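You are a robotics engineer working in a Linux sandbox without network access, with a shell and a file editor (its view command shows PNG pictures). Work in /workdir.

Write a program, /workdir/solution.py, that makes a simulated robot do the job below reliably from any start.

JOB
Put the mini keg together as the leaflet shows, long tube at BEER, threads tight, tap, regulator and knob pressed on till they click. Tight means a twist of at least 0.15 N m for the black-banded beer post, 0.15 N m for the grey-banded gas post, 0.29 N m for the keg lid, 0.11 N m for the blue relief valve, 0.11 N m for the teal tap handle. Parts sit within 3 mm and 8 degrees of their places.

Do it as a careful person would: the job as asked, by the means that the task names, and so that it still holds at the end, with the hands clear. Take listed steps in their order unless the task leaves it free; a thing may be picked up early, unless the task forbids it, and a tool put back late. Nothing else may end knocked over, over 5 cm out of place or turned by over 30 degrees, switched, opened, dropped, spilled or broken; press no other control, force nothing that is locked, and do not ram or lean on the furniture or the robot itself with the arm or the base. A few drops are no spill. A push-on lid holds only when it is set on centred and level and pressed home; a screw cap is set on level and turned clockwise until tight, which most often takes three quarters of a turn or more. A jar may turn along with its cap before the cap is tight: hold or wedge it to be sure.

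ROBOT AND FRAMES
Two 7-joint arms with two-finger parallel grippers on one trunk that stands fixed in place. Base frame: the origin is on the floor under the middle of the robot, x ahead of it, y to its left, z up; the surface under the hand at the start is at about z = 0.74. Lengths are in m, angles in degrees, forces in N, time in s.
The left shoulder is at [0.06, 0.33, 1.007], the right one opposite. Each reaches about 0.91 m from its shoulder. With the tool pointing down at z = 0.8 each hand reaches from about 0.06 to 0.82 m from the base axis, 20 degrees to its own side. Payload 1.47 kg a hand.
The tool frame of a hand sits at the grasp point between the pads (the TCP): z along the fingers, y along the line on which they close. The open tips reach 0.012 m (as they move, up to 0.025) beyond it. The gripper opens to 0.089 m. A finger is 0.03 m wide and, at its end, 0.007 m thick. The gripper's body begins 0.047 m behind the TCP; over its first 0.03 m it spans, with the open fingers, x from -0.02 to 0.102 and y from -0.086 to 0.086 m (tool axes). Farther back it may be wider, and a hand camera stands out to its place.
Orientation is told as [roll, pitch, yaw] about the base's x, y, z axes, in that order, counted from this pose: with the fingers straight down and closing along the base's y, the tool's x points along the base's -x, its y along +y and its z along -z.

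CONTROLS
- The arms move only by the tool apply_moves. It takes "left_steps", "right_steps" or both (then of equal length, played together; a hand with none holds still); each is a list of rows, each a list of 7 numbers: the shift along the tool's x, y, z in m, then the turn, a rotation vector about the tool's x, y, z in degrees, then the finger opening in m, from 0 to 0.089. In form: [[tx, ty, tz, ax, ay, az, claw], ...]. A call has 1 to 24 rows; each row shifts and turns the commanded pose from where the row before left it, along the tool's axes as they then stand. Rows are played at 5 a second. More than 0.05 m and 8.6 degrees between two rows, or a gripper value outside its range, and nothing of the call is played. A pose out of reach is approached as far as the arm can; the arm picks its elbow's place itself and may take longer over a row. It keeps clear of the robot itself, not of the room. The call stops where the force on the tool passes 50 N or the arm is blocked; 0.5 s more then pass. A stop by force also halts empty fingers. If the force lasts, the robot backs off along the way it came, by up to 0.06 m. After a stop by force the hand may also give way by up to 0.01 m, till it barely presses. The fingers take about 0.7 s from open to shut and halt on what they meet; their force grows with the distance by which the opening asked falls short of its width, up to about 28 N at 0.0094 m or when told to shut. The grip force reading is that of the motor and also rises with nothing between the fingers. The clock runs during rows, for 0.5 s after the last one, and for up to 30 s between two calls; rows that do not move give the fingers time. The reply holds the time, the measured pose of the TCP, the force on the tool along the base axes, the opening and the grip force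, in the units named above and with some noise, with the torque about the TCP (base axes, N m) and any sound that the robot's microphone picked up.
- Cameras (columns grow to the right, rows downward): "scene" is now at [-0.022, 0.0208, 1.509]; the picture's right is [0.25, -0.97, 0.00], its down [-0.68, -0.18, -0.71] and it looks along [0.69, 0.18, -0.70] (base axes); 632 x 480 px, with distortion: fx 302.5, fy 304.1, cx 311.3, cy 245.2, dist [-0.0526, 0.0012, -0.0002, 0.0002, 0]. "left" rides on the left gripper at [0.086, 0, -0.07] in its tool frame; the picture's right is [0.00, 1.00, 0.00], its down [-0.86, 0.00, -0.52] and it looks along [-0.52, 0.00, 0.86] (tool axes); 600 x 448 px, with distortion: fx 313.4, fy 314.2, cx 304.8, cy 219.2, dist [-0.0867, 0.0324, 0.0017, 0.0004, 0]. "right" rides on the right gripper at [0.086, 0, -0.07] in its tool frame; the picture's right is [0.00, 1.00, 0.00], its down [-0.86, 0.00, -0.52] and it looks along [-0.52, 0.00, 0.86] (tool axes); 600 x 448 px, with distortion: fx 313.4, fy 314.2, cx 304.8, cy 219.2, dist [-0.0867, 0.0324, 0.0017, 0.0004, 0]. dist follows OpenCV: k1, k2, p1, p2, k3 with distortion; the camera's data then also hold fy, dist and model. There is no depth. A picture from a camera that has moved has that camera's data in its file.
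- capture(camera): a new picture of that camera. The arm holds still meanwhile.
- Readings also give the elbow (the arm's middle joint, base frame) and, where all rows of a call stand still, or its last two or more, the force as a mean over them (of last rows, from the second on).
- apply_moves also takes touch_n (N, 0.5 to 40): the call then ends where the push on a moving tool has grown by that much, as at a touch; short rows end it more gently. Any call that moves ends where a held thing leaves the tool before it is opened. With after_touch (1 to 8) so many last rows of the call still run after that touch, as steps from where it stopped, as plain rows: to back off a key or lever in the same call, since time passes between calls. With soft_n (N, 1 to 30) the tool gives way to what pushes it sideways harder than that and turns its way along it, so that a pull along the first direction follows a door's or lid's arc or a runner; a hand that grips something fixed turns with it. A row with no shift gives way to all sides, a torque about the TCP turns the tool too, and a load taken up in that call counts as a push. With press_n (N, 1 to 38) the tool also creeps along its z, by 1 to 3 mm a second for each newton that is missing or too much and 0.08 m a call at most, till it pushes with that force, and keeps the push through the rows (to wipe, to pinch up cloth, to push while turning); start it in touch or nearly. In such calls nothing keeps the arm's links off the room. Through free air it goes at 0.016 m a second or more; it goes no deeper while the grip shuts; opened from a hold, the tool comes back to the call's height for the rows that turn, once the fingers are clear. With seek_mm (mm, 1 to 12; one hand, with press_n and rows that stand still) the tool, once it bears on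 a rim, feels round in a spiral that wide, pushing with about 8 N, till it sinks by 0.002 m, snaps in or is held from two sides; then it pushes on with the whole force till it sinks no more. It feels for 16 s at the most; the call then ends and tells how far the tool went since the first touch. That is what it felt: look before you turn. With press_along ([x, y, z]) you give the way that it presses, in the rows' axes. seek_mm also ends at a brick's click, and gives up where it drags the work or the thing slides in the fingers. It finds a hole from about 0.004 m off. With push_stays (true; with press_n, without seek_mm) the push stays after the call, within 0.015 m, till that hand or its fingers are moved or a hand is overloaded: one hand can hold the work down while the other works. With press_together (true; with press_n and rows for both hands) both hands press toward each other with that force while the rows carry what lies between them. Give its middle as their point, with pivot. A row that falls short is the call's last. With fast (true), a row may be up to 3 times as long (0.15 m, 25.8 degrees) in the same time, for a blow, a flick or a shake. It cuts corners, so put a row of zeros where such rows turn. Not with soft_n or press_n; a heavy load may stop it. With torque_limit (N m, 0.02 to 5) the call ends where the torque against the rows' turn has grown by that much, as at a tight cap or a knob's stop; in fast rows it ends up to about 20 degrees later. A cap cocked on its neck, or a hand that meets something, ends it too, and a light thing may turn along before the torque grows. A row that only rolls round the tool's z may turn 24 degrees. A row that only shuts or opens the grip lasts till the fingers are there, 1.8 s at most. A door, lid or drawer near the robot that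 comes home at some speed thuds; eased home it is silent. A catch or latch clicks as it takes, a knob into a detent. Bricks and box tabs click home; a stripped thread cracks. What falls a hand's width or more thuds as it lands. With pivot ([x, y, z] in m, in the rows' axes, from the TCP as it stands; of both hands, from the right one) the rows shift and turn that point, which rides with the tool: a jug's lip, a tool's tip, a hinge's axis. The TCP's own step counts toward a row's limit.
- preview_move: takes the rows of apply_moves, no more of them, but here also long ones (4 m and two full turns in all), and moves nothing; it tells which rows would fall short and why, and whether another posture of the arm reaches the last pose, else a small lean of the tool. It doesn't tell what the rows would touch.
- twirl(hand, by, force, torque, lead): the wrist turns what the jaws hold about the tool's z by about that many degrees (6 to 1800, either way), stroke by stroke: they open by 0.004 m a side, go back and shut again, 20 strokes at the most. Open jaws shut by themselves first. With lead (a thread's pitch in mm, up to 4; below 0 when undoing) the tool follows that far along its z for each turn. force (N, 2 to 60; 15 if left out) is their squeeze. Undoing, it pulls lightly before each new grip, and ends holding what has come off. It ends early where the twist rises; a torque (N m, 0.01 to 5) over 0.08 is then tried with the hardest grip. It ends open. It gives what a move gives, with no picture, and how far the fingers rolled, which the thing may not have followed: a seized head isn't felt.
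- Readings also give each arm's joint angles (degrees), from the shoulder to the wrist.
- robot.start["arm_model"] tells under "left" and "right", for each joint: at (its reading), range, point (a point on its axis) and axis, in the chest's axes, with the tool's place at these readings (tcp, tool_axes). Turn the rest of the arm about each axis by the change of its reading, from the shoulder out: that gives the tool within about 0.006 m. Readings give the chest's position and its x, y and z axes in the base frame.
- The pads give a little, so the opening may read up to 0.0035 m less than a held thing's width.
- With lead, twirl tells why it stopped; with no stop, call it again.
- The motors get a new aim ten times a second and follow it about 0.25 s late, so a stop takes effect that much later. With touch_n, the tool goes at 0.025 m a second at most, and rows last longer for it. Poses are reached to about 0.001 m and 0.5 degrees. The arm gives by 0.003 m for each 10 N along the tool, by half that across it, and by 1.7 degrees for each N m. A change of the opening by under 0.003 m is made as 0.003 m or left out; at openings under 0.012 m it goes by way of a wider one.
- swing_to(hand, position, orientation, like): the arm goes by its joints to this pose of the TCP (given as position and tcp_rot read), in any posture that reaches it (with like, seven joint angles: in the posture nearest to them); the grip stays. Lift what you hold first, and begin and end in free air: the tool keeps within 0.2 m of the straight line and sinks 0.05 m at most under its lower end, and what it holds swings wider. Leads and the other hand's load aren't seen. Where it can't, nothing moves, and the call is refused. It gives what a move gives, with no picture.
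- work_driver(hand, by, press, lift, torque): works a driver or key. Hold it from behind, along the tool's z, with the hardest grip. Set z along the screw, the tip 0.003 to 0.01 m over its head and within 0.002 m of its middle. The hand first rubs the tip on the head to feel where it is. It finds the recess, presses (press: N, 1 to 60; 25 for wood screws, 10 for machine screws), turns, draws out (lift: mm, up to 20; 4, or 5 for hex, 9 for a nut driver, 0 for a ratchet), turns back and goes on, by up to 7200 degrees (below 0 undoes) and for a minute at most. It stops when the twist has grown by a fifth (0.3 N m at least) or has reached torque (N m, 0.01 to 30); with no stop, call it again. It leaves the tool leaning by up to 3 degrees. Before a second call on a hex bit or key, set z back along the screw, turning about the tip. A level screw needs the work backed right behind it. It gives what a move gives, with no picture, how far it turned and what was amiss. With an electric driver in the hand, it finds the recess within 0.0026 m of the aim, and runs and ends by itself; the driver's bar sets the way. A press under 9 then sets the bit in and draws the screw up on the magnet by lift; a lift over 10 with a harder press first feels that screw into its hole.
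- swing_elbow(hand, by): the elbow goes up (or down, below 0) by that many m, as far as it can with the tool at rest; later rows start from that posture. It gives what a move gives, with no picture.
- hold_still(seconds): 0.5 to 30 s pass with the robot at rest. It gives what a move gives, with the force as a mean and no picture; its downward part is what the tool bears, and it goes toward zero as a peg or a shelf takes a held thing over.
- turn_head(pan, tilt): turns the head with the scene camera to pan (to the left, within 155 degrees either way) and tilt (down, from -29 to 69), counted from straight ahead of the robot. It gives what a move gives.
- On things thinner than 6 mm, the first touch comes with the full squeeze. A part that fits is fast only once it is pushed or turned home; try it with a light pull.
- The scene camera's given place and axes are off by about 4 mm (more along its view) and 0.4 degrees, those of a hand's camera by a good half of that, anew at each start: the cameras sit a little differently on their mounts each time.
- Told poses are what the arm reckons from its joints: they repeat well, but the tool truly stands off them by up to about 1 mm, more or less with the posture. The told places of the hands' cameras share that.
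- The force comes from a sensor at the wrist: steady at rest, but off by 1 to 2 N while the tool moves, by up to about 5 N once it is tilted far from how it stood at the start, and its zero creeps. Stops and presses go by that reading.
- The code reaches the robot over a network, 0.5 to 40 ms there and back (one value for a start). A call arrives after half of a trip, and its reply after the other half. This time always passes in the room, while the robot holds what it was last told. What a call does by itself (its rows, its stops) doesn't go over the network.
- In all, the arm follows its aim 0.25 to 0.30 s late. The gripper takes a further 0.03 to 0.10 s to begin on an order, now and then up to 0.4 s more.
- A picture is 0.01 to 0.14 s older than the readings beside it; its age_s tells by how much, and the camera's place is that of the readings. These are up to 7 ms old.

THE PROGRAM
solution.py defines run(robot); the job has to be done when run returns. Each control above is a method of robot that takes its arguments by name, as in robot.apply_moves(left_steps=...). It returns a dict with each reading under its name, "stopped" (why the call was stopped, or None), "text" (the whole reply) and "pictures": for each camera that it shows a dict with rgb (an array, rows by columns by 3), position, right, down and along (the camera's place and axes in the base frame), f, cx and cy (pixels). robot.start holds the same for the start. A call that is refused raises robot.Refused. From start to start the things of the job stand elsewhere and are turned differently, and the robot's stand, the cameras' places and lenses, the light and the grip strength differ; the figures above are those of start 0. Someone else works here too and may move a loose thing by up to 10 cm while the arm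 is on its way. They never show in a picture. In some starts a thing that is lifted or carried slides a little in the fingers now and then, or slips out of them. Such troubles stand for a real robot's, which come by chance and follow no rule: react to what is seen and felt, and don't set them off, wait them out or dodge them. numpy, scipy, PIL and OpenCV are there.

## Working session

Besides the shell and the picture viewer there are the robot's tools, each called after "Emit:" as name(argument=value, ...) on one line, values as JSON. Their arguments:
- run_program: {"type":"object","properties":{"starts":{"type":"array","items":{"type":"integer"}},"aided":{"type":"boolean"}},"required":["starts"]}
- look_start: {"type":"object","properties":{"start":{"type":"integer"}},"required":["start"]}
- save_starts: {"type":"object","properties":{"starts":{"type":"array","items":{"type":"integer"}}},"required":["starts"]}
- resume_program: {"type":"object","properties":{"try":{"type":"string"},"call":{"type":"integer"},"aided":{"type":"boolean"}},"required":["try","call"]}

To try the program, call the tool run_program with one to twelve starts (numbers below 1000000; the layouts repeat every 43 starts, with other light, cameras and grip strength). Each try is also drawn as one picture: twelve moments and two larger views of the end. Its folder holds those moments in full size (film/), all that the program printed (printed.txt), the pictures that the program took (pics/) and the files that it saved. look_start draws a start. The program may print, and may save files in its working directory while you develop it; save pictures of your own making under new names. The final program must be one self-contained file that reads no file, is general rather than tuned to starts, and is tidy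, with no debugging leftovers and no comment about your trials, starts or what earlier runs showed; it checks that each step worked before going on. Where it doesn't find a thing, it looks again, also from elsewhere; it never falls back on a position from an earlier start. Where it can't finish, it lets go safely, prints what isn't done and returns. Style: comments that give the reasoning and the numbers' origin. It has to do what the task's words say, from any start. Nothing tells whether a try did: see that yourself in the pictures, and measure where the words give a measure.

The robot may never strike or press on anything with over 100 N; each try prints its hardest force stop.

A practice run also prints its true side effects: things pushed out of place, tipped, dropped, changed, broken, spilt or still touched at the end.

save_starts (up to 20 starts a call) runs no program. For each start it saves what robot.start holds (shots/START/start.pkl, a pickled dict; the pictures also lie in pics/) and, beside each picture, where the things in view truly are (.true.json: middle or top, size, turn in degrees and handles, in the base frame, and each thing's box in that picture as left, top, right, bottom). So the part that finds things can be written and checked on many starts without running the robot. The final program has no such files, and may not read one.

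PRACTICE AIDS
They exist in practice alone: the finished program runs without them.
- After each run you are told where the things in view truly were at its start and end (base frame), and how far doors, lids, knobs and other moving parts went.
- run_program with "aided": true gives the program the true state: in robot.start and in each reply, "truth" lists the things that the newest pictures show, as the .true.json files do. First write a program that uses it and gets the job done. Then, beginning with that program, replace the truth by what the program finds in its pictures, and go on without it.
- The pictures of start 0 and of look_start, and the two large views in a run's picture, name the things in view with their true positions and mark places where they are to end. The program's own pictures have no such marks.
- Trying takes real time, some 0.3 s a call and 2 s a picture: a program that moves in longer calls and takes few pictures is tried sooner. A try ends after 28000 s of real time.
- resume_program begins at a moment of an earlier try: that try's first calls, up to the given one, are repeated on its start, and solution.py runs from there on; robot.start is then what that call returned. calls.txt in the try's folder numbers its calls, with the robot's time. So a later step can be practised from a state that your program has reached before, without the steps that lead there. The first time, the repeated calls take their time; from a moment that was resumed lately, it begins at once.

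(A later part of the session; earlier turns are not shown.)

```bash
cd /workdir && head -95 runs/018_start14/log.txt | cut -c1-230
```

```text
#1 t1.2 r swing_elbow n0 by=0.3 0.4253 -0.1828 1.0257 h179.9 t0.1 F-0.1,0.0,-0.1 Tz0.00 g88.8/0 q3=-30 q7=-149 
#2 t5.2 r fly n17 fast=1.0 0.3397 -0.5804 1.1003 h-30.1 t-0.0 F-0.1,0.0,0.2 Tz0.00 g0.0/18 q3=-28 q7=-1 
#3 t9.0 l fly n16 fast=1.0 0.3402 0.5798 1.1000 h30.1 t-0.1 F0.2,-0.2,0.0 Tz0.00 g0.0/19 q3=-28 q7=-2 
#4 t10.1 r turn_head n0 pan=0.0,tilt=50.0 0.3399 -0.5801 1.1003 h-30.0 t-0.0 F-0.3,0.1,0.2 Tz0.00 g0.0/18 q3=-28 q7=-1 
#5   pic 001 find_keg long tube
#6 t12.7 r swing_elbow n0 by=0.3 0.3398 -0.5801 1.1002 h-30.0 t-0.0 F0.1,-0.2,-0.3 Tz-0.01 g0.0/18 q3=-15 q7=-7 
#7 t16.1 r fly n14 fast=1.0 0.5442 0.0209 1.0417 h-65.7 t0.2 F-0.1,-0.1,-0.2 Tz-0.01 g0.0/18 q3=34 q7=110 
#8   pic 002 find_keg long tube
#9 t17.4 r swing_elbow n0 by=0.3 0.5444 0.0204 1.0413 h-65.7 t0.2 F-0.1,-0.1,0.1 Tz0.00 g0.0/18 q3=18 q7=106 
#10 t20.0 r fly n10 fast=1.0 0.5016 -0.0293 0.9873 h34.0 t19.9 F0.2,-0.1,-0.3 Tz0.01 g0.0/18 q3=23 q7=-0 
#11   pic 003 find_keg long tube
#12 t22.7 r fly n10 fast=1.0 0.5644 -0.0095 1.0415 h134.2 t0.1 F0.0,-0.1,-0.1 Tz-0.01 g0.0/18 q3=26 q7=-95 
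#13   pic 004 find_keg long tube
#14 t24.6 r swing_elbow n0 by=0.3 0.5644 -0.0096 1.0416 h134.1 t0.1 F0.0,-0.1,0.1 Tz-0.01 g0.0/19 q3=26 q7=-95 
#15 t27.9 r fly n14 fast=1.0 0.3421 -0.5804 1.1003 h-29.7 t-0.1 F0.0,0.1,0.1 Tz-0.01 g0.0/18 q3=-8 q7=-9 
#16 t29.1 l swing_elbow n0 by=0.3 0.3405 0.5795 1.0997 h30.0 t-0.1 F0.1,-0.1,0.1 Tz0.00 g0.0/20 q3=-12 q7=-8 
#17 t32.5 l fly n14 fast=1.0 0.5624 0.0143 1.0400 h-133.9 t-0.1 F0.3,-0.1,0.1 Tz0.00 g0.0/19 q3=20 q7=-97 
#18   pic 005 find_keg long tube
#19 t35.2 l fly n10 fast=1.0 0.4999 0.0351 0.9872 h-33.8 t20.0 F0.1,-0.4,0.0 Tz-0.01 g0.0/20 q3=16 q7=-1 
#20   pic 006 find_keg long tube
#21 t38.0 l fly n10 fast=1.0 0.5427 -0.0153 1.0418 h66.3 t0.2 F0.1,-0.3,-0.1 Tz0.00 g0.0/20 q3=13 q7=105 
#22   pic 007 find_keg long tube
#23 t43.7 l fly n8 fast=1.0 0.4162 0.1019 1.0039 h-0.1 t20.0 F-0.1,-0.2,-0.1 Tz-0.01 g0.0/20 q3=12 q7=42 
#24   pic 008 survey long tube
#25 t45.6 l fly n6 fast=1.0 0.6371 0.1328 1.0055 h-0.0 t20.0 F-0.1,-0.2,-0.1 Tz0.00 g0.0/19 q3=5 q7=27 
#26   pic 009 survey long tube
#27 t47.3 l fly n5 fast=1.0 0.6163 0.3412 1.0048 h0.1 t20.2 F0.1,-0.1,-0.1 Tz-0.01 g0.0/20 q3=-3 q7=-2 
#28   pic 010 survey long tube
#29 t49.1 l fly n5 fast=1.0 0.4263 0.3415 1.0051 h0.1 t20.2 F0.0,-0.1,-0.2 Tz-0.01 g0.0/20 q3=-3 q7=-0 
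#30   pic 011 survey long tube
#31 t51.6 l fly n9 fast=1.0 0.3400 0.5803 1.0999 h30.0 t-0.3 F0.1,-0.3,-0.1 Tz0.00 g0.0/19 q3=-22 q7=-4 
#32 t54.6 r fly n12 fast=1.0 0.4167 -0.0985 1.0032 h-0.2 t19.8 F0.2,-0.1,0.0 Tz0.00 g0.0/18 q3=45 q7=24 
#33   pic 012 survey long tube
#34 t55.9 r swing_elbow n0 by=0.3 0.4168 -0.0986 1.0032 h-0.2 t19.8 F0.6,-0.3,-0.2 Tz0.01 g0.0/19 q3=30 q7=34 
#35 t57.7 r fly n6 fast=1.0 0.6368 -0.1288 1.0048 h-0.2 t19.8 F0.3,0.0,-0.1 Tz-0.01 g0.0/18 q3=27 q7=32 
#36   pic 013 survey long tube
#37 t58.7 r swing_elbow n0 by=0.3 0.6365 -0.1285 1.0050 h-0.2 t19.8 F0.5,-0.1,-0.2 Tz0.00 g0.0/19 q3=27 q7=32 
#38 t60.5 r fly n6 fast=1.0 0.6174 -0.3387 1.0043 h0.2 t20.3 F0.0,0.0,-0.2 Tz0.00 g0.0/19 q3=18 q7=-1 
#39   pic 014 survey long tube
#40 t62.3 r fly n5 fast=1.0 0.4259 -0.3385 1.0048 h-0.2 t20.0 F0.5,-0.1,-0.2 Tz-0.01 g0.0/18 q3=12 q7=-11 
#41   pic 015 survey long tube
!! MISSED long tube [0.036 0.326 0.748]
!! MISSED regulator [ 0.12 -0.25  0.74]
stock [('long tube', [0.587, 0.328, 0.748]), ('poppet', [0.599, 0.234, 0.76]), ('short tube', [0.693, 0.118, 0.74]), ('poppet', [0.604, 0.187, 0.76]), ('gasket', [0.34, 0.117, 0.74]), ('beer post', [0.717, 0.29, 0.74]), ('tap', [0
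== plan long tube left cost 2.1 tilt 10 width 14 pick [  0.5869   0.3281   0.9122 322.5     10.    ] place [  0.5507  -0.0663   0.9402 322.5     10.    ]
#42 t94.7 r fly n9 fast=1.0 0.3410 -0.5802 1.0998 h-29.9 t-0.2 F0.1,-0.2,-0.2 Tz-0.01 g0.0/18 q3=-6 q7=-10 
#43 t97.7 l fly n12 fast=1.0 0.5870 0.3276 0.9483 h-37.6 t10.2 F0.1,-0.4,-0.2 Tz-0.01 g28.1/0 q3=-8 q7=-45 
#44   pic 016 take long tube
      confirm err [0.7 1.4 0. ] nose None moved 0.0
#45 t100.4 l take n10 touch_=5.0 0.5877 0.3294 0.9117 h-37.6 t10.1 F0.4,-0.3,0.0 Tz-0.02 g28.1/0 q3=-8 q7=-47 
#46 t101.6 l take n1  0.5877 0.3290 0.9118 h-37.5 t9.8 F0.3,0.0,0.1 Tz-0.02 g14.4/24 q3=-8 q7=-46 
#47 t102.6 l rise n2  0.5879 0.3296 0.9471 h-37.6 t9.7 F-0.2,-0.2,-0.3 Tz-0.01 g14.4/24 q3=-8 q7=-45 
#48 t107.0 l fly n19  0.5332 -0.0535 1.0907 h-37.6 t10.1 F0.3,-0.2,-0.3 Tz-0.02 g14.4/24 q3=11 q7=4 
#49   pic 017 sight long tube
      in hand true-believed (heading frame) [0.5 1.8 0.1] tilt 1 nose None
      sight: in hand moved [-0.6  0.2 -0.1] keg moved [0.8 0.4 0. ] site [-0.5  0.7  0. ]
#50 t108.3 l set_on n2  0.5521 -0.0663 1.0903 h-37.6 t9.4 F0.1,-0.1,-0.6 Tz-0.02 g14.4/24 q3=11 q7=4 
#51 t109.3 l aim n2  0.5519 -0.0654 1.0789 h-37.6 t10.2 F0.2,0.0,-0.2 Tz-0.01 g14.4/24 q3=11 q7=4 
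#52 t110.3 l aim n2  0.5520 -0.0654 1.0789 h-37.6 t10.2 F0.1,0.0,-0.2 Tz-0.02 g14.4/24 q3=11 q7=4 
#53 t111.3 l aim n2  0.5501 -0.0644 1.0790 h-37.6 t10.2 F0.1,-0.1,-0.4 Tz-0.02 g14.4/23 q3=11 q7=4 
#54 t112.2 l aim n2  0.5509 -0.0647 1.0790 h-37.6 t10.2 F0.1,0.0,-0.5 Tz-0.02 g14.4/24 q3=11 q7=4 
#55 t117.6 l lower n24 touch_=2.5 0.5508 -0.0654 0.9833 h-37.6 t10.2 F0.0,-0.4,-0.4 Tz-0.02 g14.4/24 q3=11 q7=5 
#56 t120.0 l lower n12 touch_=2.5 0.5505 -0.0659 0.9562 h-37.6 t10.2 F-0.3,-1.4,-0.7 Tz-0.02 g14.4/24 q3=11 q7=5 stopped in row 9 (left hand): the force on the tool changed by as much as was asked; the commanded pose now li
#57 t122.2 l aim n8  0.5528 -0.0655 1.0789 h-37.6 t9.6 F0.1,0.0,-0.2 Tz-0.02 g14.4/24 q3=12 q7=4 
#58 t123.1 l aim n2  0.5530 -0.0659 1.0789 h-37.5 t9.9 F0.2,0.0,0.0 Tz-0.02 g14.4/24 q3=12 q7=4 
#59 t124.1 l aim n2  0.5530 -0.0666 1.0789 h-37.5 t9.9 F0.1,-0.1,-0.3 Tz-0.02 g14.4/24 q3=12 q7=4 
#60 t125.1 l aim n2  0.5530 -0.0658 1.0787 h-37.6 t9.6 F0.2,0.1,-0.2 Tz-0.03 g14.4/24 q3=12 q7=4 
#61 t130.5 l lower n24 touch_=2.5 0.5515 -0.0650 0.9832 h-37.5 t9.7 F-0.2,-0.8,-0.3 Tz-0.01 g14.4/24 q3=11 q7=4 
#62 t132.8 l lower n12 touch_=2.5 0.5510 -0.0655 0.9577 h-37.6 t9.8 F-0.9,-0.9,-0.1 Tz-0.02 g14.4/24 q3=12 q7=5 stopped in row 9 (left hand): the force on the tool changed by as much as was asked; the commanded pose now li
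#63 t135.0 l aim n8  0.5512 -0.0651 1.0779 h-37.6 t9.7 F0.2,-0.2,-0.3 Tz-0.01 g14.4/24 q3=12 q7=4 
#64 t135.9 l aim n2  0.5513 -0.0663 1.0791 h-37.6 t9.8 F0.2,0.1,-0.2 Tz-0.02 g14.4/24 q3=12 q7=4 
#65 t136.9 l aim n2  0.5505 -0.0649 1.0789 h-37.7 t9.7 F0.1,0.1,-0.3 Tz-0.02 g14.4/24 q3=12 q7=4 
#66 t137.9 l aim n2  0.5524 -0.0651 1.0787 h-37.6 t9.8 F0.1,0.0,-0.2 Tz-0.01 g14.4/24 q3=12 q7=4 
#67 t143.3 l lower n24 touch_=2.5 0.5517 -0.0648 0.9837 h-37.6 t9.4 F0.0,-0.2,-0.2 Tz-0.01 g14.4/24 q3=12 q7=5 
#68 t145.7 l lower n12 touch_=2.5 0.5506 -0.0646 0.9545 h-37.6 t9.3 F-1.2,-1.3,-1.1 Tz-0.02 g14.4/24 q3=12 q7=5 stopped in row 9 (left hand): the force on the tool changed by as much as was asked; the commanded pose now li
#69 t148.0 l aim n8  0.5520 -0.0641 1.0793 h-37.6 t10.0 F0.2,0.0,-0.5 Tz-0.01 g14.4/24 q3=12 q7=4 
#70 t149.0 l aim n2  0.5529 -0.0651 1.0790 h-37.6 t10.0 F0.1,0.0,-0.4 Tz-0.01 g14.4/24 q3=12 q7=4 
#71 t149.9 l aim n2  0.5514 -0.0651 1.0790 h-37.5 t10.4 F0.1,0.2,-0.4 Tz-0.02 g14.4/24 q3=12 q7=4 
#72 t150.9 l aim n2  0.5513 -0.0632 1.0786 h-37.5 t10.3 F0.1,0.0,-0.4 Tz-0.01 g14.4/24 q3=12 q7=4 
#73 t156.3 l lower n24 touch_=2.5 0.5508 -0.0637 0.9829 h-37.6 t10.0 F-0.1,-0.7,-0.3 Tz-0.01 g14.4/24 q3=12 q7=5 
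#74 t158.0 l lower n12 touch_=2.5 0.5506 -0.0638 0.9692 h-37.6 t10.0 F-0.4,-0.6,-0.4 Tz-0.02 g14.4/24 q3=12 q7=5 stopped in row 6 (left hand): the force on the tool changed by as much as was asked; the commanded pose now li
#75 t160.0 l aim n7  0.5515 -0.0658 1.0780 h-37.6 t10.0 F0.2,0.1,-0.3 Tz-0.02 g14.4/24 q3=12 q7=4 
#76 t161.0 l aim n2  0.5506 -0.0658 1.0790 h-37.6 t10.0 F0.2,0.0,-0.1 Tz-0.02 g14.4/24 q3=12 q7=4 
#77 t162.0 l aim n2  0.5509 -0.0664 1.0789 h-37.6 t9.9 F0.1,0.2,-0.3 Tz-0.02 g14.4/24 q3=12 q7=4 
#78 t162.9 l aim n2  0.5520 -0.0654 1.0788 h-37.6 t10.0 F0.1,0.2,-0.3 Tz-0.02 g14.4/24 q3=12 q7=4 
#79 t168.3 l lower n24 touch_=2.5 0.5514 -0.0654 0.9835 h-37.6 t10.0 F-0.2,-0.2,-0.1 Tz-0.02 g14.4/24 q3=12 q7=5 
#80 t170.7 l lower n12 touch_=2.5 0.5513 -0.0657 0.9548 h-37.6 t10.0 F-0.4,-1.1,-0.4 Tz-0.02 g14.4/24 q3=12 q7=5 stopped in row 9 (left hand): the force on the tool changed by as much as was asked; the commanded pose now li
!! long tube: it would not go in
#81 t171.7 l let_go n1  0.5517 -0.0652 0.9553 h-37.6 t10.0 F0.2,-0.1,0.0 Tz-0.01 g26.0/0 q3=12 q7=5 
#82 t172.8 l rise n3  0.5519 -0.0651 0.9953 h-37.6 t10.0 F0.4,0.0,0.0 Tz-0.02 g26.0/0 q3=12 q7=5 
#83 t175.0 l fly n8 fast=1.0 0.4173 0.1022 1.0051 h0.0 t19.7 F0.2,0.1,-0.2 Tz-0.02 g0.0/18 q3=11 q7=42 
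#84   pic 018 survey long tube
#85 t176.9 l fly n6 fast=1.0 0.6370 0.1319 1.0051 h-0.2 t20.0 F0.1,-0.1,-0.3 Tz-0.02 g0.0/19 q3=4 q7=27 
#86   pic 019 survey long tube
#87 t178.8 l fly n6 fast=1.0 0.6166 0.3424 1.0051 h0.2 t20.2 F0.1,-0.1,-0.1 Tz-0.02 g0.0/18 q3=-4 q7=-2 
```

```bash
cd /workdir; ls; ls src tmp runs; wc -l src/*; cat tmp/build.sh
```

```text
pics
runs
shots
solution.py
src
start0
tmp
runs:
003_start0
004_start0
005_start0
006_start6
007_start6
008_start14
009_start14
010_start14
011_start14
012_start14
013_start14
014_start14
015_start0
015_start11
015_start19
015_start2
015_start21
015_start26
015_start27
015_start9
016_start2
017_start0
017_start14
018_start14

src:
a_head.py
b1_shape.py
b2_steps.py
b3_hand.py
c_view.py
d_fit.py
e_arm.py
f_plan.py
g_job.py
z_dev.py

tmp:
a.png
b.png
base.py
build.sh
dev.py
exp.py
lay.py
m.png
mont.py
mounts.pkl
run.py
run_hand.py
sel.py
stats.py
t1.py
t10.py
t11.py
t12.py
t13.py
t14.py
t15.py
t16.py
t17.py
t18.py
t19.py
t2.py
t20.py
t3.py
t4.py
t5.py
t6.py
t7.py
t8.py
t9.py
   62 src/a_head.py
  139 src/b1_shape.py
   68 src/b2_steps.py
  104 src/b3_hand.py
  118 src/c_view.py
  178 src/d_fit.py
  146 src/e_arm.py
  139 src/f_plan.py
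  318 src/g_job.py
   97 src/z_dev.py
 1369 total
#!/bin/sh
# usage: build.sh final | dev [True|False]
cd /workdir
if [ "$1" = final ]; then cat src/[a-y]*.py > solution.py; else (cat src/[a-z]*.py; echo "CHEAT=${2:-False}"; [ -n "$3" ] && cat $3) > solution.py; fi
python3 -c "import ast;ast.parse(open('solution.py').read())" && wc -l solution.py
```

```bash
cd /workdir; cat src/a_head.py src/b1_shape.py src/b2_steps.py
```

```text
"""Assembles the mini keg in the leaflet's order with two arms and their hand cameras.

Every part is a turned solid. It is found by matching its outline and paint in pictures, taken with a
grip that is planned round the other things, looked at again over its place, set down by touch, and
then screwed tight or pressed home. Lengths are in m, angles in degrees. The sizes of the keg and its
parts were measured on the kit; those of the robot come from its description.
"""
from collections import namedtuple
from functools import lru_cache

import cv2
import numpy as np
from scipy.optimize import least_squares
from scipy.spatial.transform import Rotation

MM = 0.001
UP = np.array([0.0, 0.0, 1.0])
TABLE = 0.74


class Mishap(Exception):
    """A step did not go as planned; it is tried again after a new look."""


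def wrap(angle):
    return (angle + 180.0) % 360.0 - 180.0


def unit(v):
    return v / np.maximum(np.linalg.norm(v, axis=-1, keepdims=True), 1e-12)


def level(azimuth):
    """Horizontal unit vector(s) at an azimuth."""
    a = np.radians(azimuth)
    return np.stack([np.cos(a), np.sin(a), 0 * a], -1)


def bearing(v):
    return np.degrees(np.arctan2(v[..., 1], v[..., 0]))


def at_height(point, z):
    return np.array([point[0], point[1], z])


def apart(a, b):
    """Horizontal distance."""
    return np.linalg.norm(a[..., :2] - b[..., :2], axis=-1)


def mesh(*lines):
    return np.stack(np.meshgrid(*lines, indexing="ij"), -1).reshape(-1, len(lines))


def around(span, step):
    return np.arange(-round(span / step), round(span / step) + 1) * step


def square_grid(span, step):
    """Horizontal offsets."""
    return mesh(around(span, step), around(span, step), [0.0])


# ---------------------------------------------------------------------------------------------- shapes

PAINTS = ["steel", "dark", "grey", "white", "red", "blue", "teal", "yellow"]


class Shape:
    """A turned solid. Bands are (top, radius below, radius above, paint) in mm from the foot up;
    bores are the radii of the openings in its foot and its top."""

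    def __init__(self, bands, bores=(0, 0), ring=False):
        lows = [0] + [band[0] for band in bands[:-1]]
        self.bands = [(z * MM, top * MM, r0 * MM, r1 * MM, paint) for z, (top, r0, r1, paint) in zip(lows, bands)]
        self.bores = [r * MM for r in bores]
        self.ring = ring
        self.height = self.bands[-1][1]
        self.radius = max(max(band[2:4]) for band in self.bands)
        self.templates = {}

    def radius_at(self, z):
        heights = [h for band in self.bands for h in (band[0], band[1] - 1e-6)]
        return np.interp(z, heights, [r for band in self.bands for r in band[2:4]], left=0, right=0)

    def skin(self, foot, axis):
        """Rings of points over the surface."""
        first = unit(np.cross(axis, level(90.0) if abs(axis[2]) > 0.5 else UP))
        ring = level(np.arange(0, 360, 30.0)) @ [first, np.cross(axis, first), axis]
        return foot + np.vstack([ring * max(r0, r1) + axis * z for z0, z1, r0, r1, _ in self.bands
                                 for z in np.linspace(z0, z1, 2 + int((z1 - z0) / 0.03))])

    def in_sight(self, points, eye):
        """Marches from each point toward the eye and tells whether the solid is out of the way."""
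        rays = points[:, None] + unit(eye - points)[:, None] * np.geomspace(0.7 * MM, 0.15, 24)[:, None]
        return (np.hypot(rays[..., 0], rays[..., 1]) > self.radius_at(rays[..., 2]) - 0.1 * MM).all(1)

    def outline(self, eye, spacing):
        """Points and tangents on the contours and rims seen from an eye in the shape's xz plane."""
        points, tangents = [], []

        def facing(z, r, slope, cosine):
            return eye[0] * cosine - r - slope * (eye[2] - z) > 0

        def rim(z, r, slopes=None):
            count = max(8, int(2 * np.pi * r / spacing))
            out = level((np.arange(count) + 0.5) * 360 / count)
            if slopes:  # a smooth joint shows only where the surface turns away there
                out = out[facing(z, r, slopes[0], out[:, 0]) != facing(z, r, slopes[1], out[:, 0])]
            points.append(out * r + UP * z)
            tangents.append(np.cross(UP, out) * 2 * np.pi * r / count)

        below = None
        for z0, z1, r0, r1, paint in self.bands:
            slope, count = (r1 - r0) / (z1 - z0), min(14, max(1, round((z1 - z0) / spacing)))
            z = z0 + (np.arange(count) + 0.5) * (z1 - z0) / count
            cosine = (r0 + slope * (eye[2] - z0)) / max(eye[0], 1e-6)
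            for side in (-1, 1) if abs(cosine) < 1 else ():
                out = level(side * np.degrees(np.arccos(cosine)))
                points.append(np.outer(r0 + slope * (z - z0), out) + np.outer(z, UP))
                tangents.append(np.tile((out * slope + UP) * (z1 - z0) / count, (count, 1)))
            step = below is not None and abs(below[0] - r0) > 0.4 * MM
            rim(z0, r0, (below[1], slope) if below and not step and below[2] == paint else None)
            if step:
                rim(z0, below[0])
            below = (r1, slope, paint)
        rim(self.height, below[0])
        for z, r in zip((0, self.height), self.bores):
            if r:
                rim(z, r)
        points, tangents = np.vstack(points), np.vstack(tangents)
        seen = self.in_sight(points, eye)
        return points[seen], tangents[seen]

    def patches(self, eye, count):
        """Points spread evenly over what the eye sees of the surface, with normals and paints."""
        rings = []  # height, radius, normal's radial and axial part, area, paint
        inner = self.bores[0]
        rings += [] if self.ring or not inner else [(0, inner / 2, 0, -1, inner ** 2, "dark")]
        below = "dark"
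        for z0, z1, r0, r1, paint in self.bands + [(self.height, self.height, self.bores[1], 0, None)]:
            for share in (0.3, 0.7):
                r = inner + share * (r0 - inner)
                rings.append((z0, r, 0, np.sign(inner - r0), r * abs(r0 - inner), paint if r0 > inner else below))
                if paint:
                    r = r0 + share * (r1 - r0)
                    rings.append((z0 + share * (z1 - z0), r, 1, (r0 - r1) / (z1 - z0), r * (z1 - z0), paint))
            inner, below = r1, paint
        if self.bores[1] and not self.ring:
            rings.append((self.height, self.bores[1] / 2, 0, 1, self.bores[1] ** 2, "dark"))
        out = level(np.arange(7.5, 360, 15.0))
        points = np.vstack([out * r + UP * z for z, r, *_ in rings])
        normals = np.vstack([(out * radial + UP * axial) * area for _, _, radial, axial, area, _ in rings])
        paints = np.repeat([PAINTS.index(ring[5] or "dark") for ring in rings], len(out))
        shown = np.maximum((normals * unit(eye - points)).sum(1), 0) * self.in_sight(points, eye)
        picks = np.searchsorted(np.cumsum(shown), (np.arange(count) + 0.5) / count * shown.sum())
        return points[picks], unit(normals[picks]), paints[picks]

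    def template(self, angle, distance, fine):
        """Outline and patches for an eye at this angle (degrees) off the axis and this distance from the middle."""
        key = (angle, distance, fine)
        if key not in self.templates:
            eye = UP * self.height / 2 + distance * np.array([np.sin(np.radians(angle)), 0, np.cos(np.radians(angle))])
            spacing = max(self.radius / 3, 3 * MM) / (2.5 if fine else 1)
            self.templates[key] = self.outline(eye, spacing) + self.patches(eye, 48 if fine else 20)
        return self.templates[key]


def tube_shape(length):
    return Shape([(length - 5, 3.8, 3.8, "steel"), (length, 7, 7, "steel")], (2.6, 2.6))


def post_shape(band):
    return Shape([(18, 12.9, 12.9, "steel"), (25, 10.8, 10.8, band), (37, 9.7, 9.7, "steel"), (40, 9.7, 8, "steel")],
                 (7, 3))


SHAPES = {
    "long tube": tube_shape(145),
    "short tube": tube_shape(39),
    "poppet": Shape([(8, 2.3, 2.3, "white"), (16, 6, 6, "white"), (21, 5.5, 3.5, "white"), (25, 3.5, 3.2, "white")]),
    "gas post": post_shape("grey"),
    "beer post": post_shape("dark"),
    "gasket": Shape([(6, 29, 29, "red")], (24, 24), ring=True),
    "lid": Shape([(18, 29, 29, "steel")], (23, 4.2)),
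    "valve": Shape([(6, 3.5, 3.5, "yellow"), (15, 10.5, 10.5, "blue"), (21, 10.5, 8.5, "blue")]),
    "tap": Shape([(15, 16, 16, "dark"), (30, 13.5, 13.5, "dark"), (52, 10.2, 10.2, "steel"), (64, 4, 4, "steel")],
                 (10, 0)),
    "regulator": Shape([(15, 16, 16, "grey"), (32, 14, 14, "grey"), (52, 14, 14, "steel"), (64, 3.5, 3.5, "yellow")],
                       (10, 0)),
    "handle": Shape([(13, 10.3, 10.3, "teal"), (50, 10.3, 13, "teal"), (55, 13, 11, "teal")], (4.5, 0)),
    "knob": Shape([(10, 14, 14, "yellow"), (15, 14, 12.5, "yellow")], (3.7, 0)),
}
PORT = Shape([(12, 8, 8, "steel")], (0, 4.3))
NECK = Shape([(16, 23, 23, "steel")], (0, 19.7))
BARREL = Shape([(168, 102, 102, "steel")], (0, 97))
FLANGE = Shape([(12, 8, 8, "steel"), (17, 7, 7, "steel")], (0, 2.6))  # a port with its tube in
# What sticks out sideways: its shape, how far from the axis it begins and at what height.
NOSES = {"tap": (Shape([(30, 4, 4, "steel")]), 11 * MM, 42 * MM),
         "regulator": (Shape([(11, 11, 11, "steel")]), 14 * MM, 41 * MM)}


# ---------------------------------------------------------------------------------------------- the job

DECK = 0.9  # the keg's top plate
STAND = 0.768  # top of the block that holds the long tube and the poppets
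# Places across the keg, to the left of its neck as seen from the front, where the labels are.
BEER, MIDDLE, GAS = -0.068, 0.0, 0.068

# Heights of a part's foot: where it meets what takes it, where it comes to rest when set on, and where it ends.
# A thread has its pitch and the twist that the job asks for.
Step = namedtuple("Step", "kind site entry rest home fixing pitch twist", defaults=(None, 0, 0))
STEPS = [
    Step("long tube", BEER, 0.912, 0.772, 0.772),
    Step("short tube", GAS, 0.912, 0.878, 0.878),
    Step("poppet", BEER, 0.917, 0.909, 0.909),
    Step("poppet", GAS, 0.917, 0.909, 0.909),
    Step("gas post", GAS, 0.934, 0.9045, 0.900, "screw", 1.5 * MM, 0.15),
    Step("beer post", BEER, 0.934, 0.9045, 0.900, "screw", 1.5 * MM, 0.15),
    Step("gasket", MIDDLE, 0.916, 0.915, 0.900),
    Step("lid", MIDDLE, 0.916, 0.916, 0.906, "screw", 3 * MM, 0.29),
    Step("valve", MIDDLE, 0.924, 0.923, 0.919, "screw", 1.1 * MM, 0.11),
    Step("tap", BEER, 0.940, 0.928, 0.927, "snap"),
    Step("regulator", GAS, 0.940, 0.928, 0.927, "snap"),
    Step("handle", BEER, 0.991, 0.989, 0.979, "screw", 3 * MM, 0.11),
    Step("knob", GAS, 0.991, 0.980, 0.979, "snap"),
]

# How each part is taken, in mm: its width between the pads, and how high over its foot the fingers'
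# lowest corner stays. That is as low as the place on the keg allows: the posts' fingers pass over the
# keg's rim, and the tubes hang by their flanges. The gasket is taken by its wall, so it stays round.
GRIPS = {"long tube": (14, 137), "short tube": (14, 31), "poppet": (12, 10), "gas post": (25, 10.5),
         "beer post": (25, 10.5), "gasket": (9.5, 1), "lid": (58, 5), "valve": (21, 7.5), "tap": (27, 18),
         "regulator": (28, 18), "handle": (26, 26), "knob": (28, 3)}
PINS = {"tap": (8, 53.5), "regulator": (7, 53.5)}
IN_STAND = {"long tube": 0.748, "poppet": 0.760}  # height of the foot
WALL = 24.2 * MM  # from the gasket's middle to the middle between two flat pads on its wall


class Piece:
    """A part and how it stands: its foot, its axis toward the top, and which way its spout or gauge points."""

    def __init__(self, kind, foot, axis=UP, nose=None):
        self.kind, self.shape = kind, SHAPES[kind]
        self.foot, self.axis, self.nose = foot, axis, nose

    @property
    def middle(self):
        return self.foot + self.axis * self.shape.height / 2

    def moved(self, turn, shift):
        return Piece(self.kind, turn @ self.foot + shift, turn @ self.axis, None if self.nose is None else turn @ self.nose)

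    def solids(self):
        """The turned solids that it is made of, each as shape, foot and axis."""
        yield self.shape, self.foot, self.axis
        if self.nose is not None:
            shape, out, height = NOSES[self.kind]
            yield shape, self.foot + self.axis * height + self.nose * out, self.nose

    def points(self):
        return np.vstack([shape.skin(foot, axis) for shape, foot, axis in self.solids()])

    def columns(self):
        """What it takes up, as columns from the table: the ends of a line, a radius round it, a top."""
        for shape, foot, axis in self.solids():
            top = foot + axis * shape.height
            yield [*foot[:2], *top[:2], shape.radius, max(foot[2], top[2]) + shape.radius * np.hypot(*axis[:2])]
```

```bash
cd /workdir; cat src/b3_hand.py src/c_view.py
```

```text
# ---------------------------------------------------------------------------------------------- the hand
# A pose is x, y, z of the TCP, the heading of the side that bears the camera, and the tilt of the
# fingers from straight down toward that heading. So the fingers always close along a level line.

CAMERA = np.array([0.086, 0.0, -0.07])
REACH = 0.638  # of the 0.648 that upper arm and forearm span


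def tool_axes(heading, tilt):
    ahead, angle = level(heading), np.radians(tilt)[..., None]
    x, z = np.cos(angle) * ahead + np.sin(angle) * UP, np.sin(angle) * ahead - np.cos(angle) * UP
    return np.stack([x, np.cross(z, x), z], -1)


def axes_of(poses):
    return tool_axes(poses[..., 3], poses[..., 4])


def shifted(poses, shift):
    return poses + np.append(shift, [0, 0])


def tip_depth(gap):
    """How far the finger tips reach beyond the TCP: they ride on 55 mm links, 12 mm beyond it when open."""
    return np.sqrt(0.055 ** 2 - (gap / 2 - 0.009) ** 2) - 0.030


def finger_boxes(gap):
    """The fingers as boxes (low corner, high corner) in the tool frame, measured from the pad's face and tip."""
    boxes = []
    for half, inner, outer, back, front in ((15, 0, 7, 10, 0), (15, 0, 11, 38, 10), (14, 1, 22, 48, 38),
                                            (14, 3, 36, 59, 48), (10, 3, 49, 85, 59)):
        box = np.array([[-half, inner, -back], [half, outer, -front]]) * MM + [0, gap / 2, tip_depth(gap)]
        boxes += [box, np.sort(box * [1, -1, 1], axis=0)]
    return boxes


# The gripper's body in two steps, the box on its back, the camera and its bracket, the round wrist as a cross.
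BODY_BOXES = np.array([[[-23, -53, -85], [23, 53, -46]], [[-30, -50, -180], [30, 50, -85]],
                       [[-55, -16, -118], [-30, 16, -80]], [[76, -14, -97], [110, 14, -64]],
                       [[40, -6, -120], [76, 6, -96]], [[-39, -16, -290], [39, 16, -130]],
                       [[-28, -30, -290], [28, 30, -180]]]) * MM


def corners(box):
    return mesh(*box.T)


@lru_cache(None)
def hand_points(gap):
    """Points over the hand's surface, closer together than a part is wide where it can meet one."""
    points = []
    for box in finger_boxes(gap) + list(BODY_BOXES):
        spacing = 0.016 if box[1, 2] > -0.07 else 0.028
        grid = mesh(*[np.linspace(low, high, 2 + int((high - low) / spacing)) for low, high in box.T])
        points.append(grid[((grid == box[0]) | (grid == box[1])).any(1)])
    return np.vstack(points)


def clearance(points, columns):
    """For each set of points, the least distance to the columns; below 0 inside one."""
    least = np.full(len(points), 0.1)
    x, y, z = np.moveaxis(points.astype(np.float32), -1, 0)
    lowest = z.min(1)
    for x0, y0, x1, y1, radius, top in columns:
        near = np.flatnonzero(lowest < top + 0.04)
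        dx, dy, run_x, run_y = x[near] - x0, y[near] - y0, x1 - x0, y1 - y0
        share = np.clip((dx * run_x + dy * run_y) / (run_x ** 2 + run_y ** 2 + 1e-9), 0, 1)
        beside, above = np.hypot(dx - share * run_x, dy - share * run_y) - radius, z[near] - top
        distance = np.hypot(beside.clip(0), above.clip(0)) + np.maximum(beside, above).clip(None, 0)
        least[near] = np.minimum(least[near], distance.min(1))
    return least


class Hold:
    """A standing part in the frame of a hand that takes it with this tilt, its nose turned from the heading."""

    def __init__(self, kind, tilt, turn=0.0, grip=None, slack=0.007):
        self.width, lowest = np.multiply(grip or GRIPS[kind], MM)
        # Open, the pads leave the slack to each side. From the rise on, the tips are over the part and its foot shows.
        self.opening = self.width + 2 * slack
        self.rise = max(0.035, SHAPES[kind].height - lowest + 0.015)
        # A tilted pad takes the part near its lower corner, 4 mm from its edge at the least.
        aside = -np.clip(0.024 * np.tan(np.radians(tilt)), -0.011, 0.011)
        height = lowest + (0.015 - abs(aside)) * abs(np.sin(np.radians(tilt)))
        back = tool_axes(0.0, tilt).T
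        foot = np.array([aside, WALL if kind == "gasket" else 0, tip_depth(self.width)]) - back @ UP * height
        self.piece = Piece(kind, foot, back @ UP, back @ level(turn) if kind in NOSES else None)

    @property
    def tilt(self):
        """The hand's tilt at which the part is upright."""
        return np.degrees(np.arctan2(self.piece.axis[0], -self.piece.axis[2]))

    def heading(self, nose):
        """The hand's heading at which the upright part's nose points that way."""
        return bearing(nose) - bearing(tool_axes(0.0, self.tilt) @ self.piece.nose)

    def poses(self, feet, headings):
        """The hand's poses that stand the part on these feet."""
        tilts = np.full(len(headings), self.tilt)
        return np.column_stack([feet - tool_axes(headings, tilts) @ self.piece.foot, headings, tilts])


# ---------------------------------------------------------------------------------------------- pictures

class View:
    """One picture, freed of its distortion, with maps of edge direction and of paint."""

    def __init__(self, picture, mount=np.zeros(6)):
        self.focal = np.array([picture["f"], picture.get("fy", picture["f"])])
        self.centre = np.array([picture["cx"], picture["cy"]])
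        left, _, right = np.linalg.svd(np.column_stack([picture["right"], picture["down"], picture["along"]]))
        self.told = np.array(picture["position"], float), left @ right
        self.remount(mount)
        lens = np.array([[self.focal[0], 0, self.centre[0]], [0, self.focal[1], self.centre[1]], [0, 0, 1]])
        size = picture["rgb"].shape[1::-1]
        maps = cv2.initUndistortRectifyMap(lens, np.array(picture.get("dist", np.zeros(5))), None, lens, size, cv2.CV_32F)
        self.rgb = cv2.remap(picture["rgb"], *maps, cv2.INTER_CUBIC, borderMode=cv2.BORDER_REPLICATE).astype(np.float32)
        self.open = np.ones(self.rgb.shape[:2], np.float32)
        self.edges = {False: self.edge_map(1.0), True: self.edge_map(0.0)}
        self.paints = self.paint_maps()

    def remount(self, mount):
        """Applies the mount's error: a shift and a turn in the camera's own axes."""
        position, axes = self.told
        self.position = position + axes @ mount[:3]
        self.axes = axes @ Rotation.from_rotvec(mount[3:]).as_matrix()

    def edge_map(self, blur):
        """Edge direction as a doubled-angle vector whose length saturates with the relative contrast."""
        smooth = cv2.GaussianBlur(self.rgb, (0, 0), 0.7)
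        local = cv2.GaussianBlur(self.rgb.mean(2), (0, 0), 3)[..., None] + 12
        gx, gy = (cv2.Scharr(smooth, cv2.CV_32F, *d, scale=1 / 32) / local for d in ((1, 0), (0, 1)))
        tensor = np.dstack([(gx * gx - gy * gy).sum(2), 2 * (gx * gy).sum(2), (gx * gx + gy * gy).sum(2)])
        if blur:
            tensor = cv2.GaussianBlur(tensor, (0, 0), blur)
        power = tensor[..., 2:] + 1e-9
        return tensor[..., :2] / (np.sqrt(power) * (np.sqrt(power) + 0.12) if not blur else power + 0.08 ** 2)

    def paint_maps(self):
        """How much each pixel looks like each of PAINTS. In log colour ratios the wood lies at
        red/green 0.25 and blue/green -0.6, bare metal near 0 and 0; light is relative to the surroundings."""
        logs = np.log(cv2.GaussianBlur(self.rgb, (0, 0), 0.7).clip(0) + 4)
        red, blue = logs[..., 0] - logs[..., 1], logs[..., 2] - logs[..., 1]
        light = logs.max(2)
        around = cv2.medianBlur(cv2.resize(light * 45, None, fx=0.25, fy=0.25).astype(np.uint8), 25)
        self.light = light = light - cv2.resize(around, light.shape[::-1]) / np.float32(45)

        def ramp(value, low, high):
            return np.clip((value - low) / (high - low), 0, 1)

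        plain = ramp(blue, -0.42, -0.2) * ramp(blue, 0.45, 0.25) * ramp(abs(red), 0.3, 0.18)
        return np.stack([plain * ramp(light, -1.8, -1.3), ramp(light, -0.45, -1.0),
                         np.maximum(plain, ramp(light, -0.2, -0.6) * ramp(red, 0.4, 0.3)), plain * ramp(light, -0.2, 0.15),
                         ramp(red, 0.6, 0.8), ramp(blue, 0.2, 0.45) * ramp(red, -0.1, -0.35),
                         ramp(red, -0.25, -0.55) * ramp(abs(blue), 0.45, 0.25),
                         ramp(blue, -1.0, -1.5) * ramp(light, -0.25, 0.05) * ramp(red, 0.45, 0.33)])

    def hide(self, points):
        """Leaves the outline of these points out of all matching."""
        cv2.fillConvexPoly(self.open, cv2.convexHull(self.project(points).clip(-5e3, 5e3).astype(np.int32)), 0)

    def project(self, points):
        local = (points - self.position) @ self.axes
        return local[..., :2] / np.maximum(local[..., 2:], 1e-3) * self.focal + self.centre

    def ray(self, pixels):
        flat = (pixels - self.centre) / self.focal
        return np.concatenate([flat, np.ones_like(flat[..., :1])], -1) @ self.axes.T

    @staticmethod
    def sample(image, pixels):
        return cv2.remap(image, pixels.astype(np.float32), None, cv2.INTER_LINEAR)

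    def frames(self, shape, feet, axes, fine):
        """Groups poses by the angle under which they are seen; yields their indices, frames and template."""
        sight = self.position - feet - axes * shape.height / 2
        distance = np.linalg.norm(sight, axis=1)
        along = (sight * axes).sum(1)
        toward = unit(sight - axes * along[:, None] + 1e-9)
        frames = np.stack([toward, np.cross(axes, toward), axes], 1)
        angle = np.degrees(np.arccos(np.clip(along / distance, -1, 1)))
        # A fine search is local, so one template serves it and the score has no jumps.
        angle = np.full(len(feet), np.round(np.median(angle) / 2) * 2) if fine else np.round(angle / 8) * 8
        reach = round(float(np.median(distance)), 2) if fine else 0.3
        for value in np.unique(angle):
            group = np.flatnonzero(angle == value)
            for chunk in np.array_split(group, len(group) // 4000 + 1):
                yield chunk, frames[chunk], shape.template(value, reach, fine)

    def follows(self, points, tangents, fine):
        """For each set of points on lines: how well the picture's edges follow them (-1 to 1), and the share in view."""
        pixels = self.project(points)
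        run = self.project(points + tangents) - pixels
        length = np.linalg.norm(run, axis=-1) + 1e-6
        shown = self.sample(self.open, pixels) * length
        edge = self.sample(self.edges[fine], pixels)
        agree = edge[..., 0] * (run[..., 1] ** 2 - run[..., 0] ** 2) - 2 * edge[..., 1] * run[..., 0] * run[..., 1]
        return (agree / length ** 2 * shown).sum(1) / (shown.sum(1) + 1e-6), shown.sum(1) / length.sum(1)

    def match(self, shape, feet, axes, fine=False):
        """The same for the outline of a shape in each of many poses."""
        fit, seen = np.zeros(len(feet)), np.zeros(len(feet))
        for index, frames, (points, tangents, *_) in self.frames(shape, feet, np.broadcast_to(axes, feet.shape), fine):
            fit[index], seen[index] = self.follows(feet[index, None] + points @ frames, tangents @ frames, fine)
        return fit, seen

    def colour(self, shape, feet, axes):
        """For each pose, the share of the surface that has the right paint. Polished steel mirrors
        the wood from its sides, so it counts only where it faces up."""
        share = np.zeros(len(feet))
        height, width = self.open.shape
        for index, frames, (_, _, points, normals, paints) in self.frames(shape, feet, np.broadcast_to(axes, feet.shape), False):
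            pixels = np.round(self.project(feet[index, None] + points @ frames)).astype(int)
            column, row = pixels[..., 0].clip(0, width - 1), pixels[..., 1].clip(0, height - 1)
            weight = np.where((paints == 0) & (frames[:, :, 2] @ normals.T < 0.7), 0, self.open[row, column])
            weight *= (column == pixels[..., 0]) & (row == pixels[..., 1])
            share[index] = (self.paints[paints, row, column] * weight).sum(1) / (weight.sum(1) + 0.3)
        return share
```

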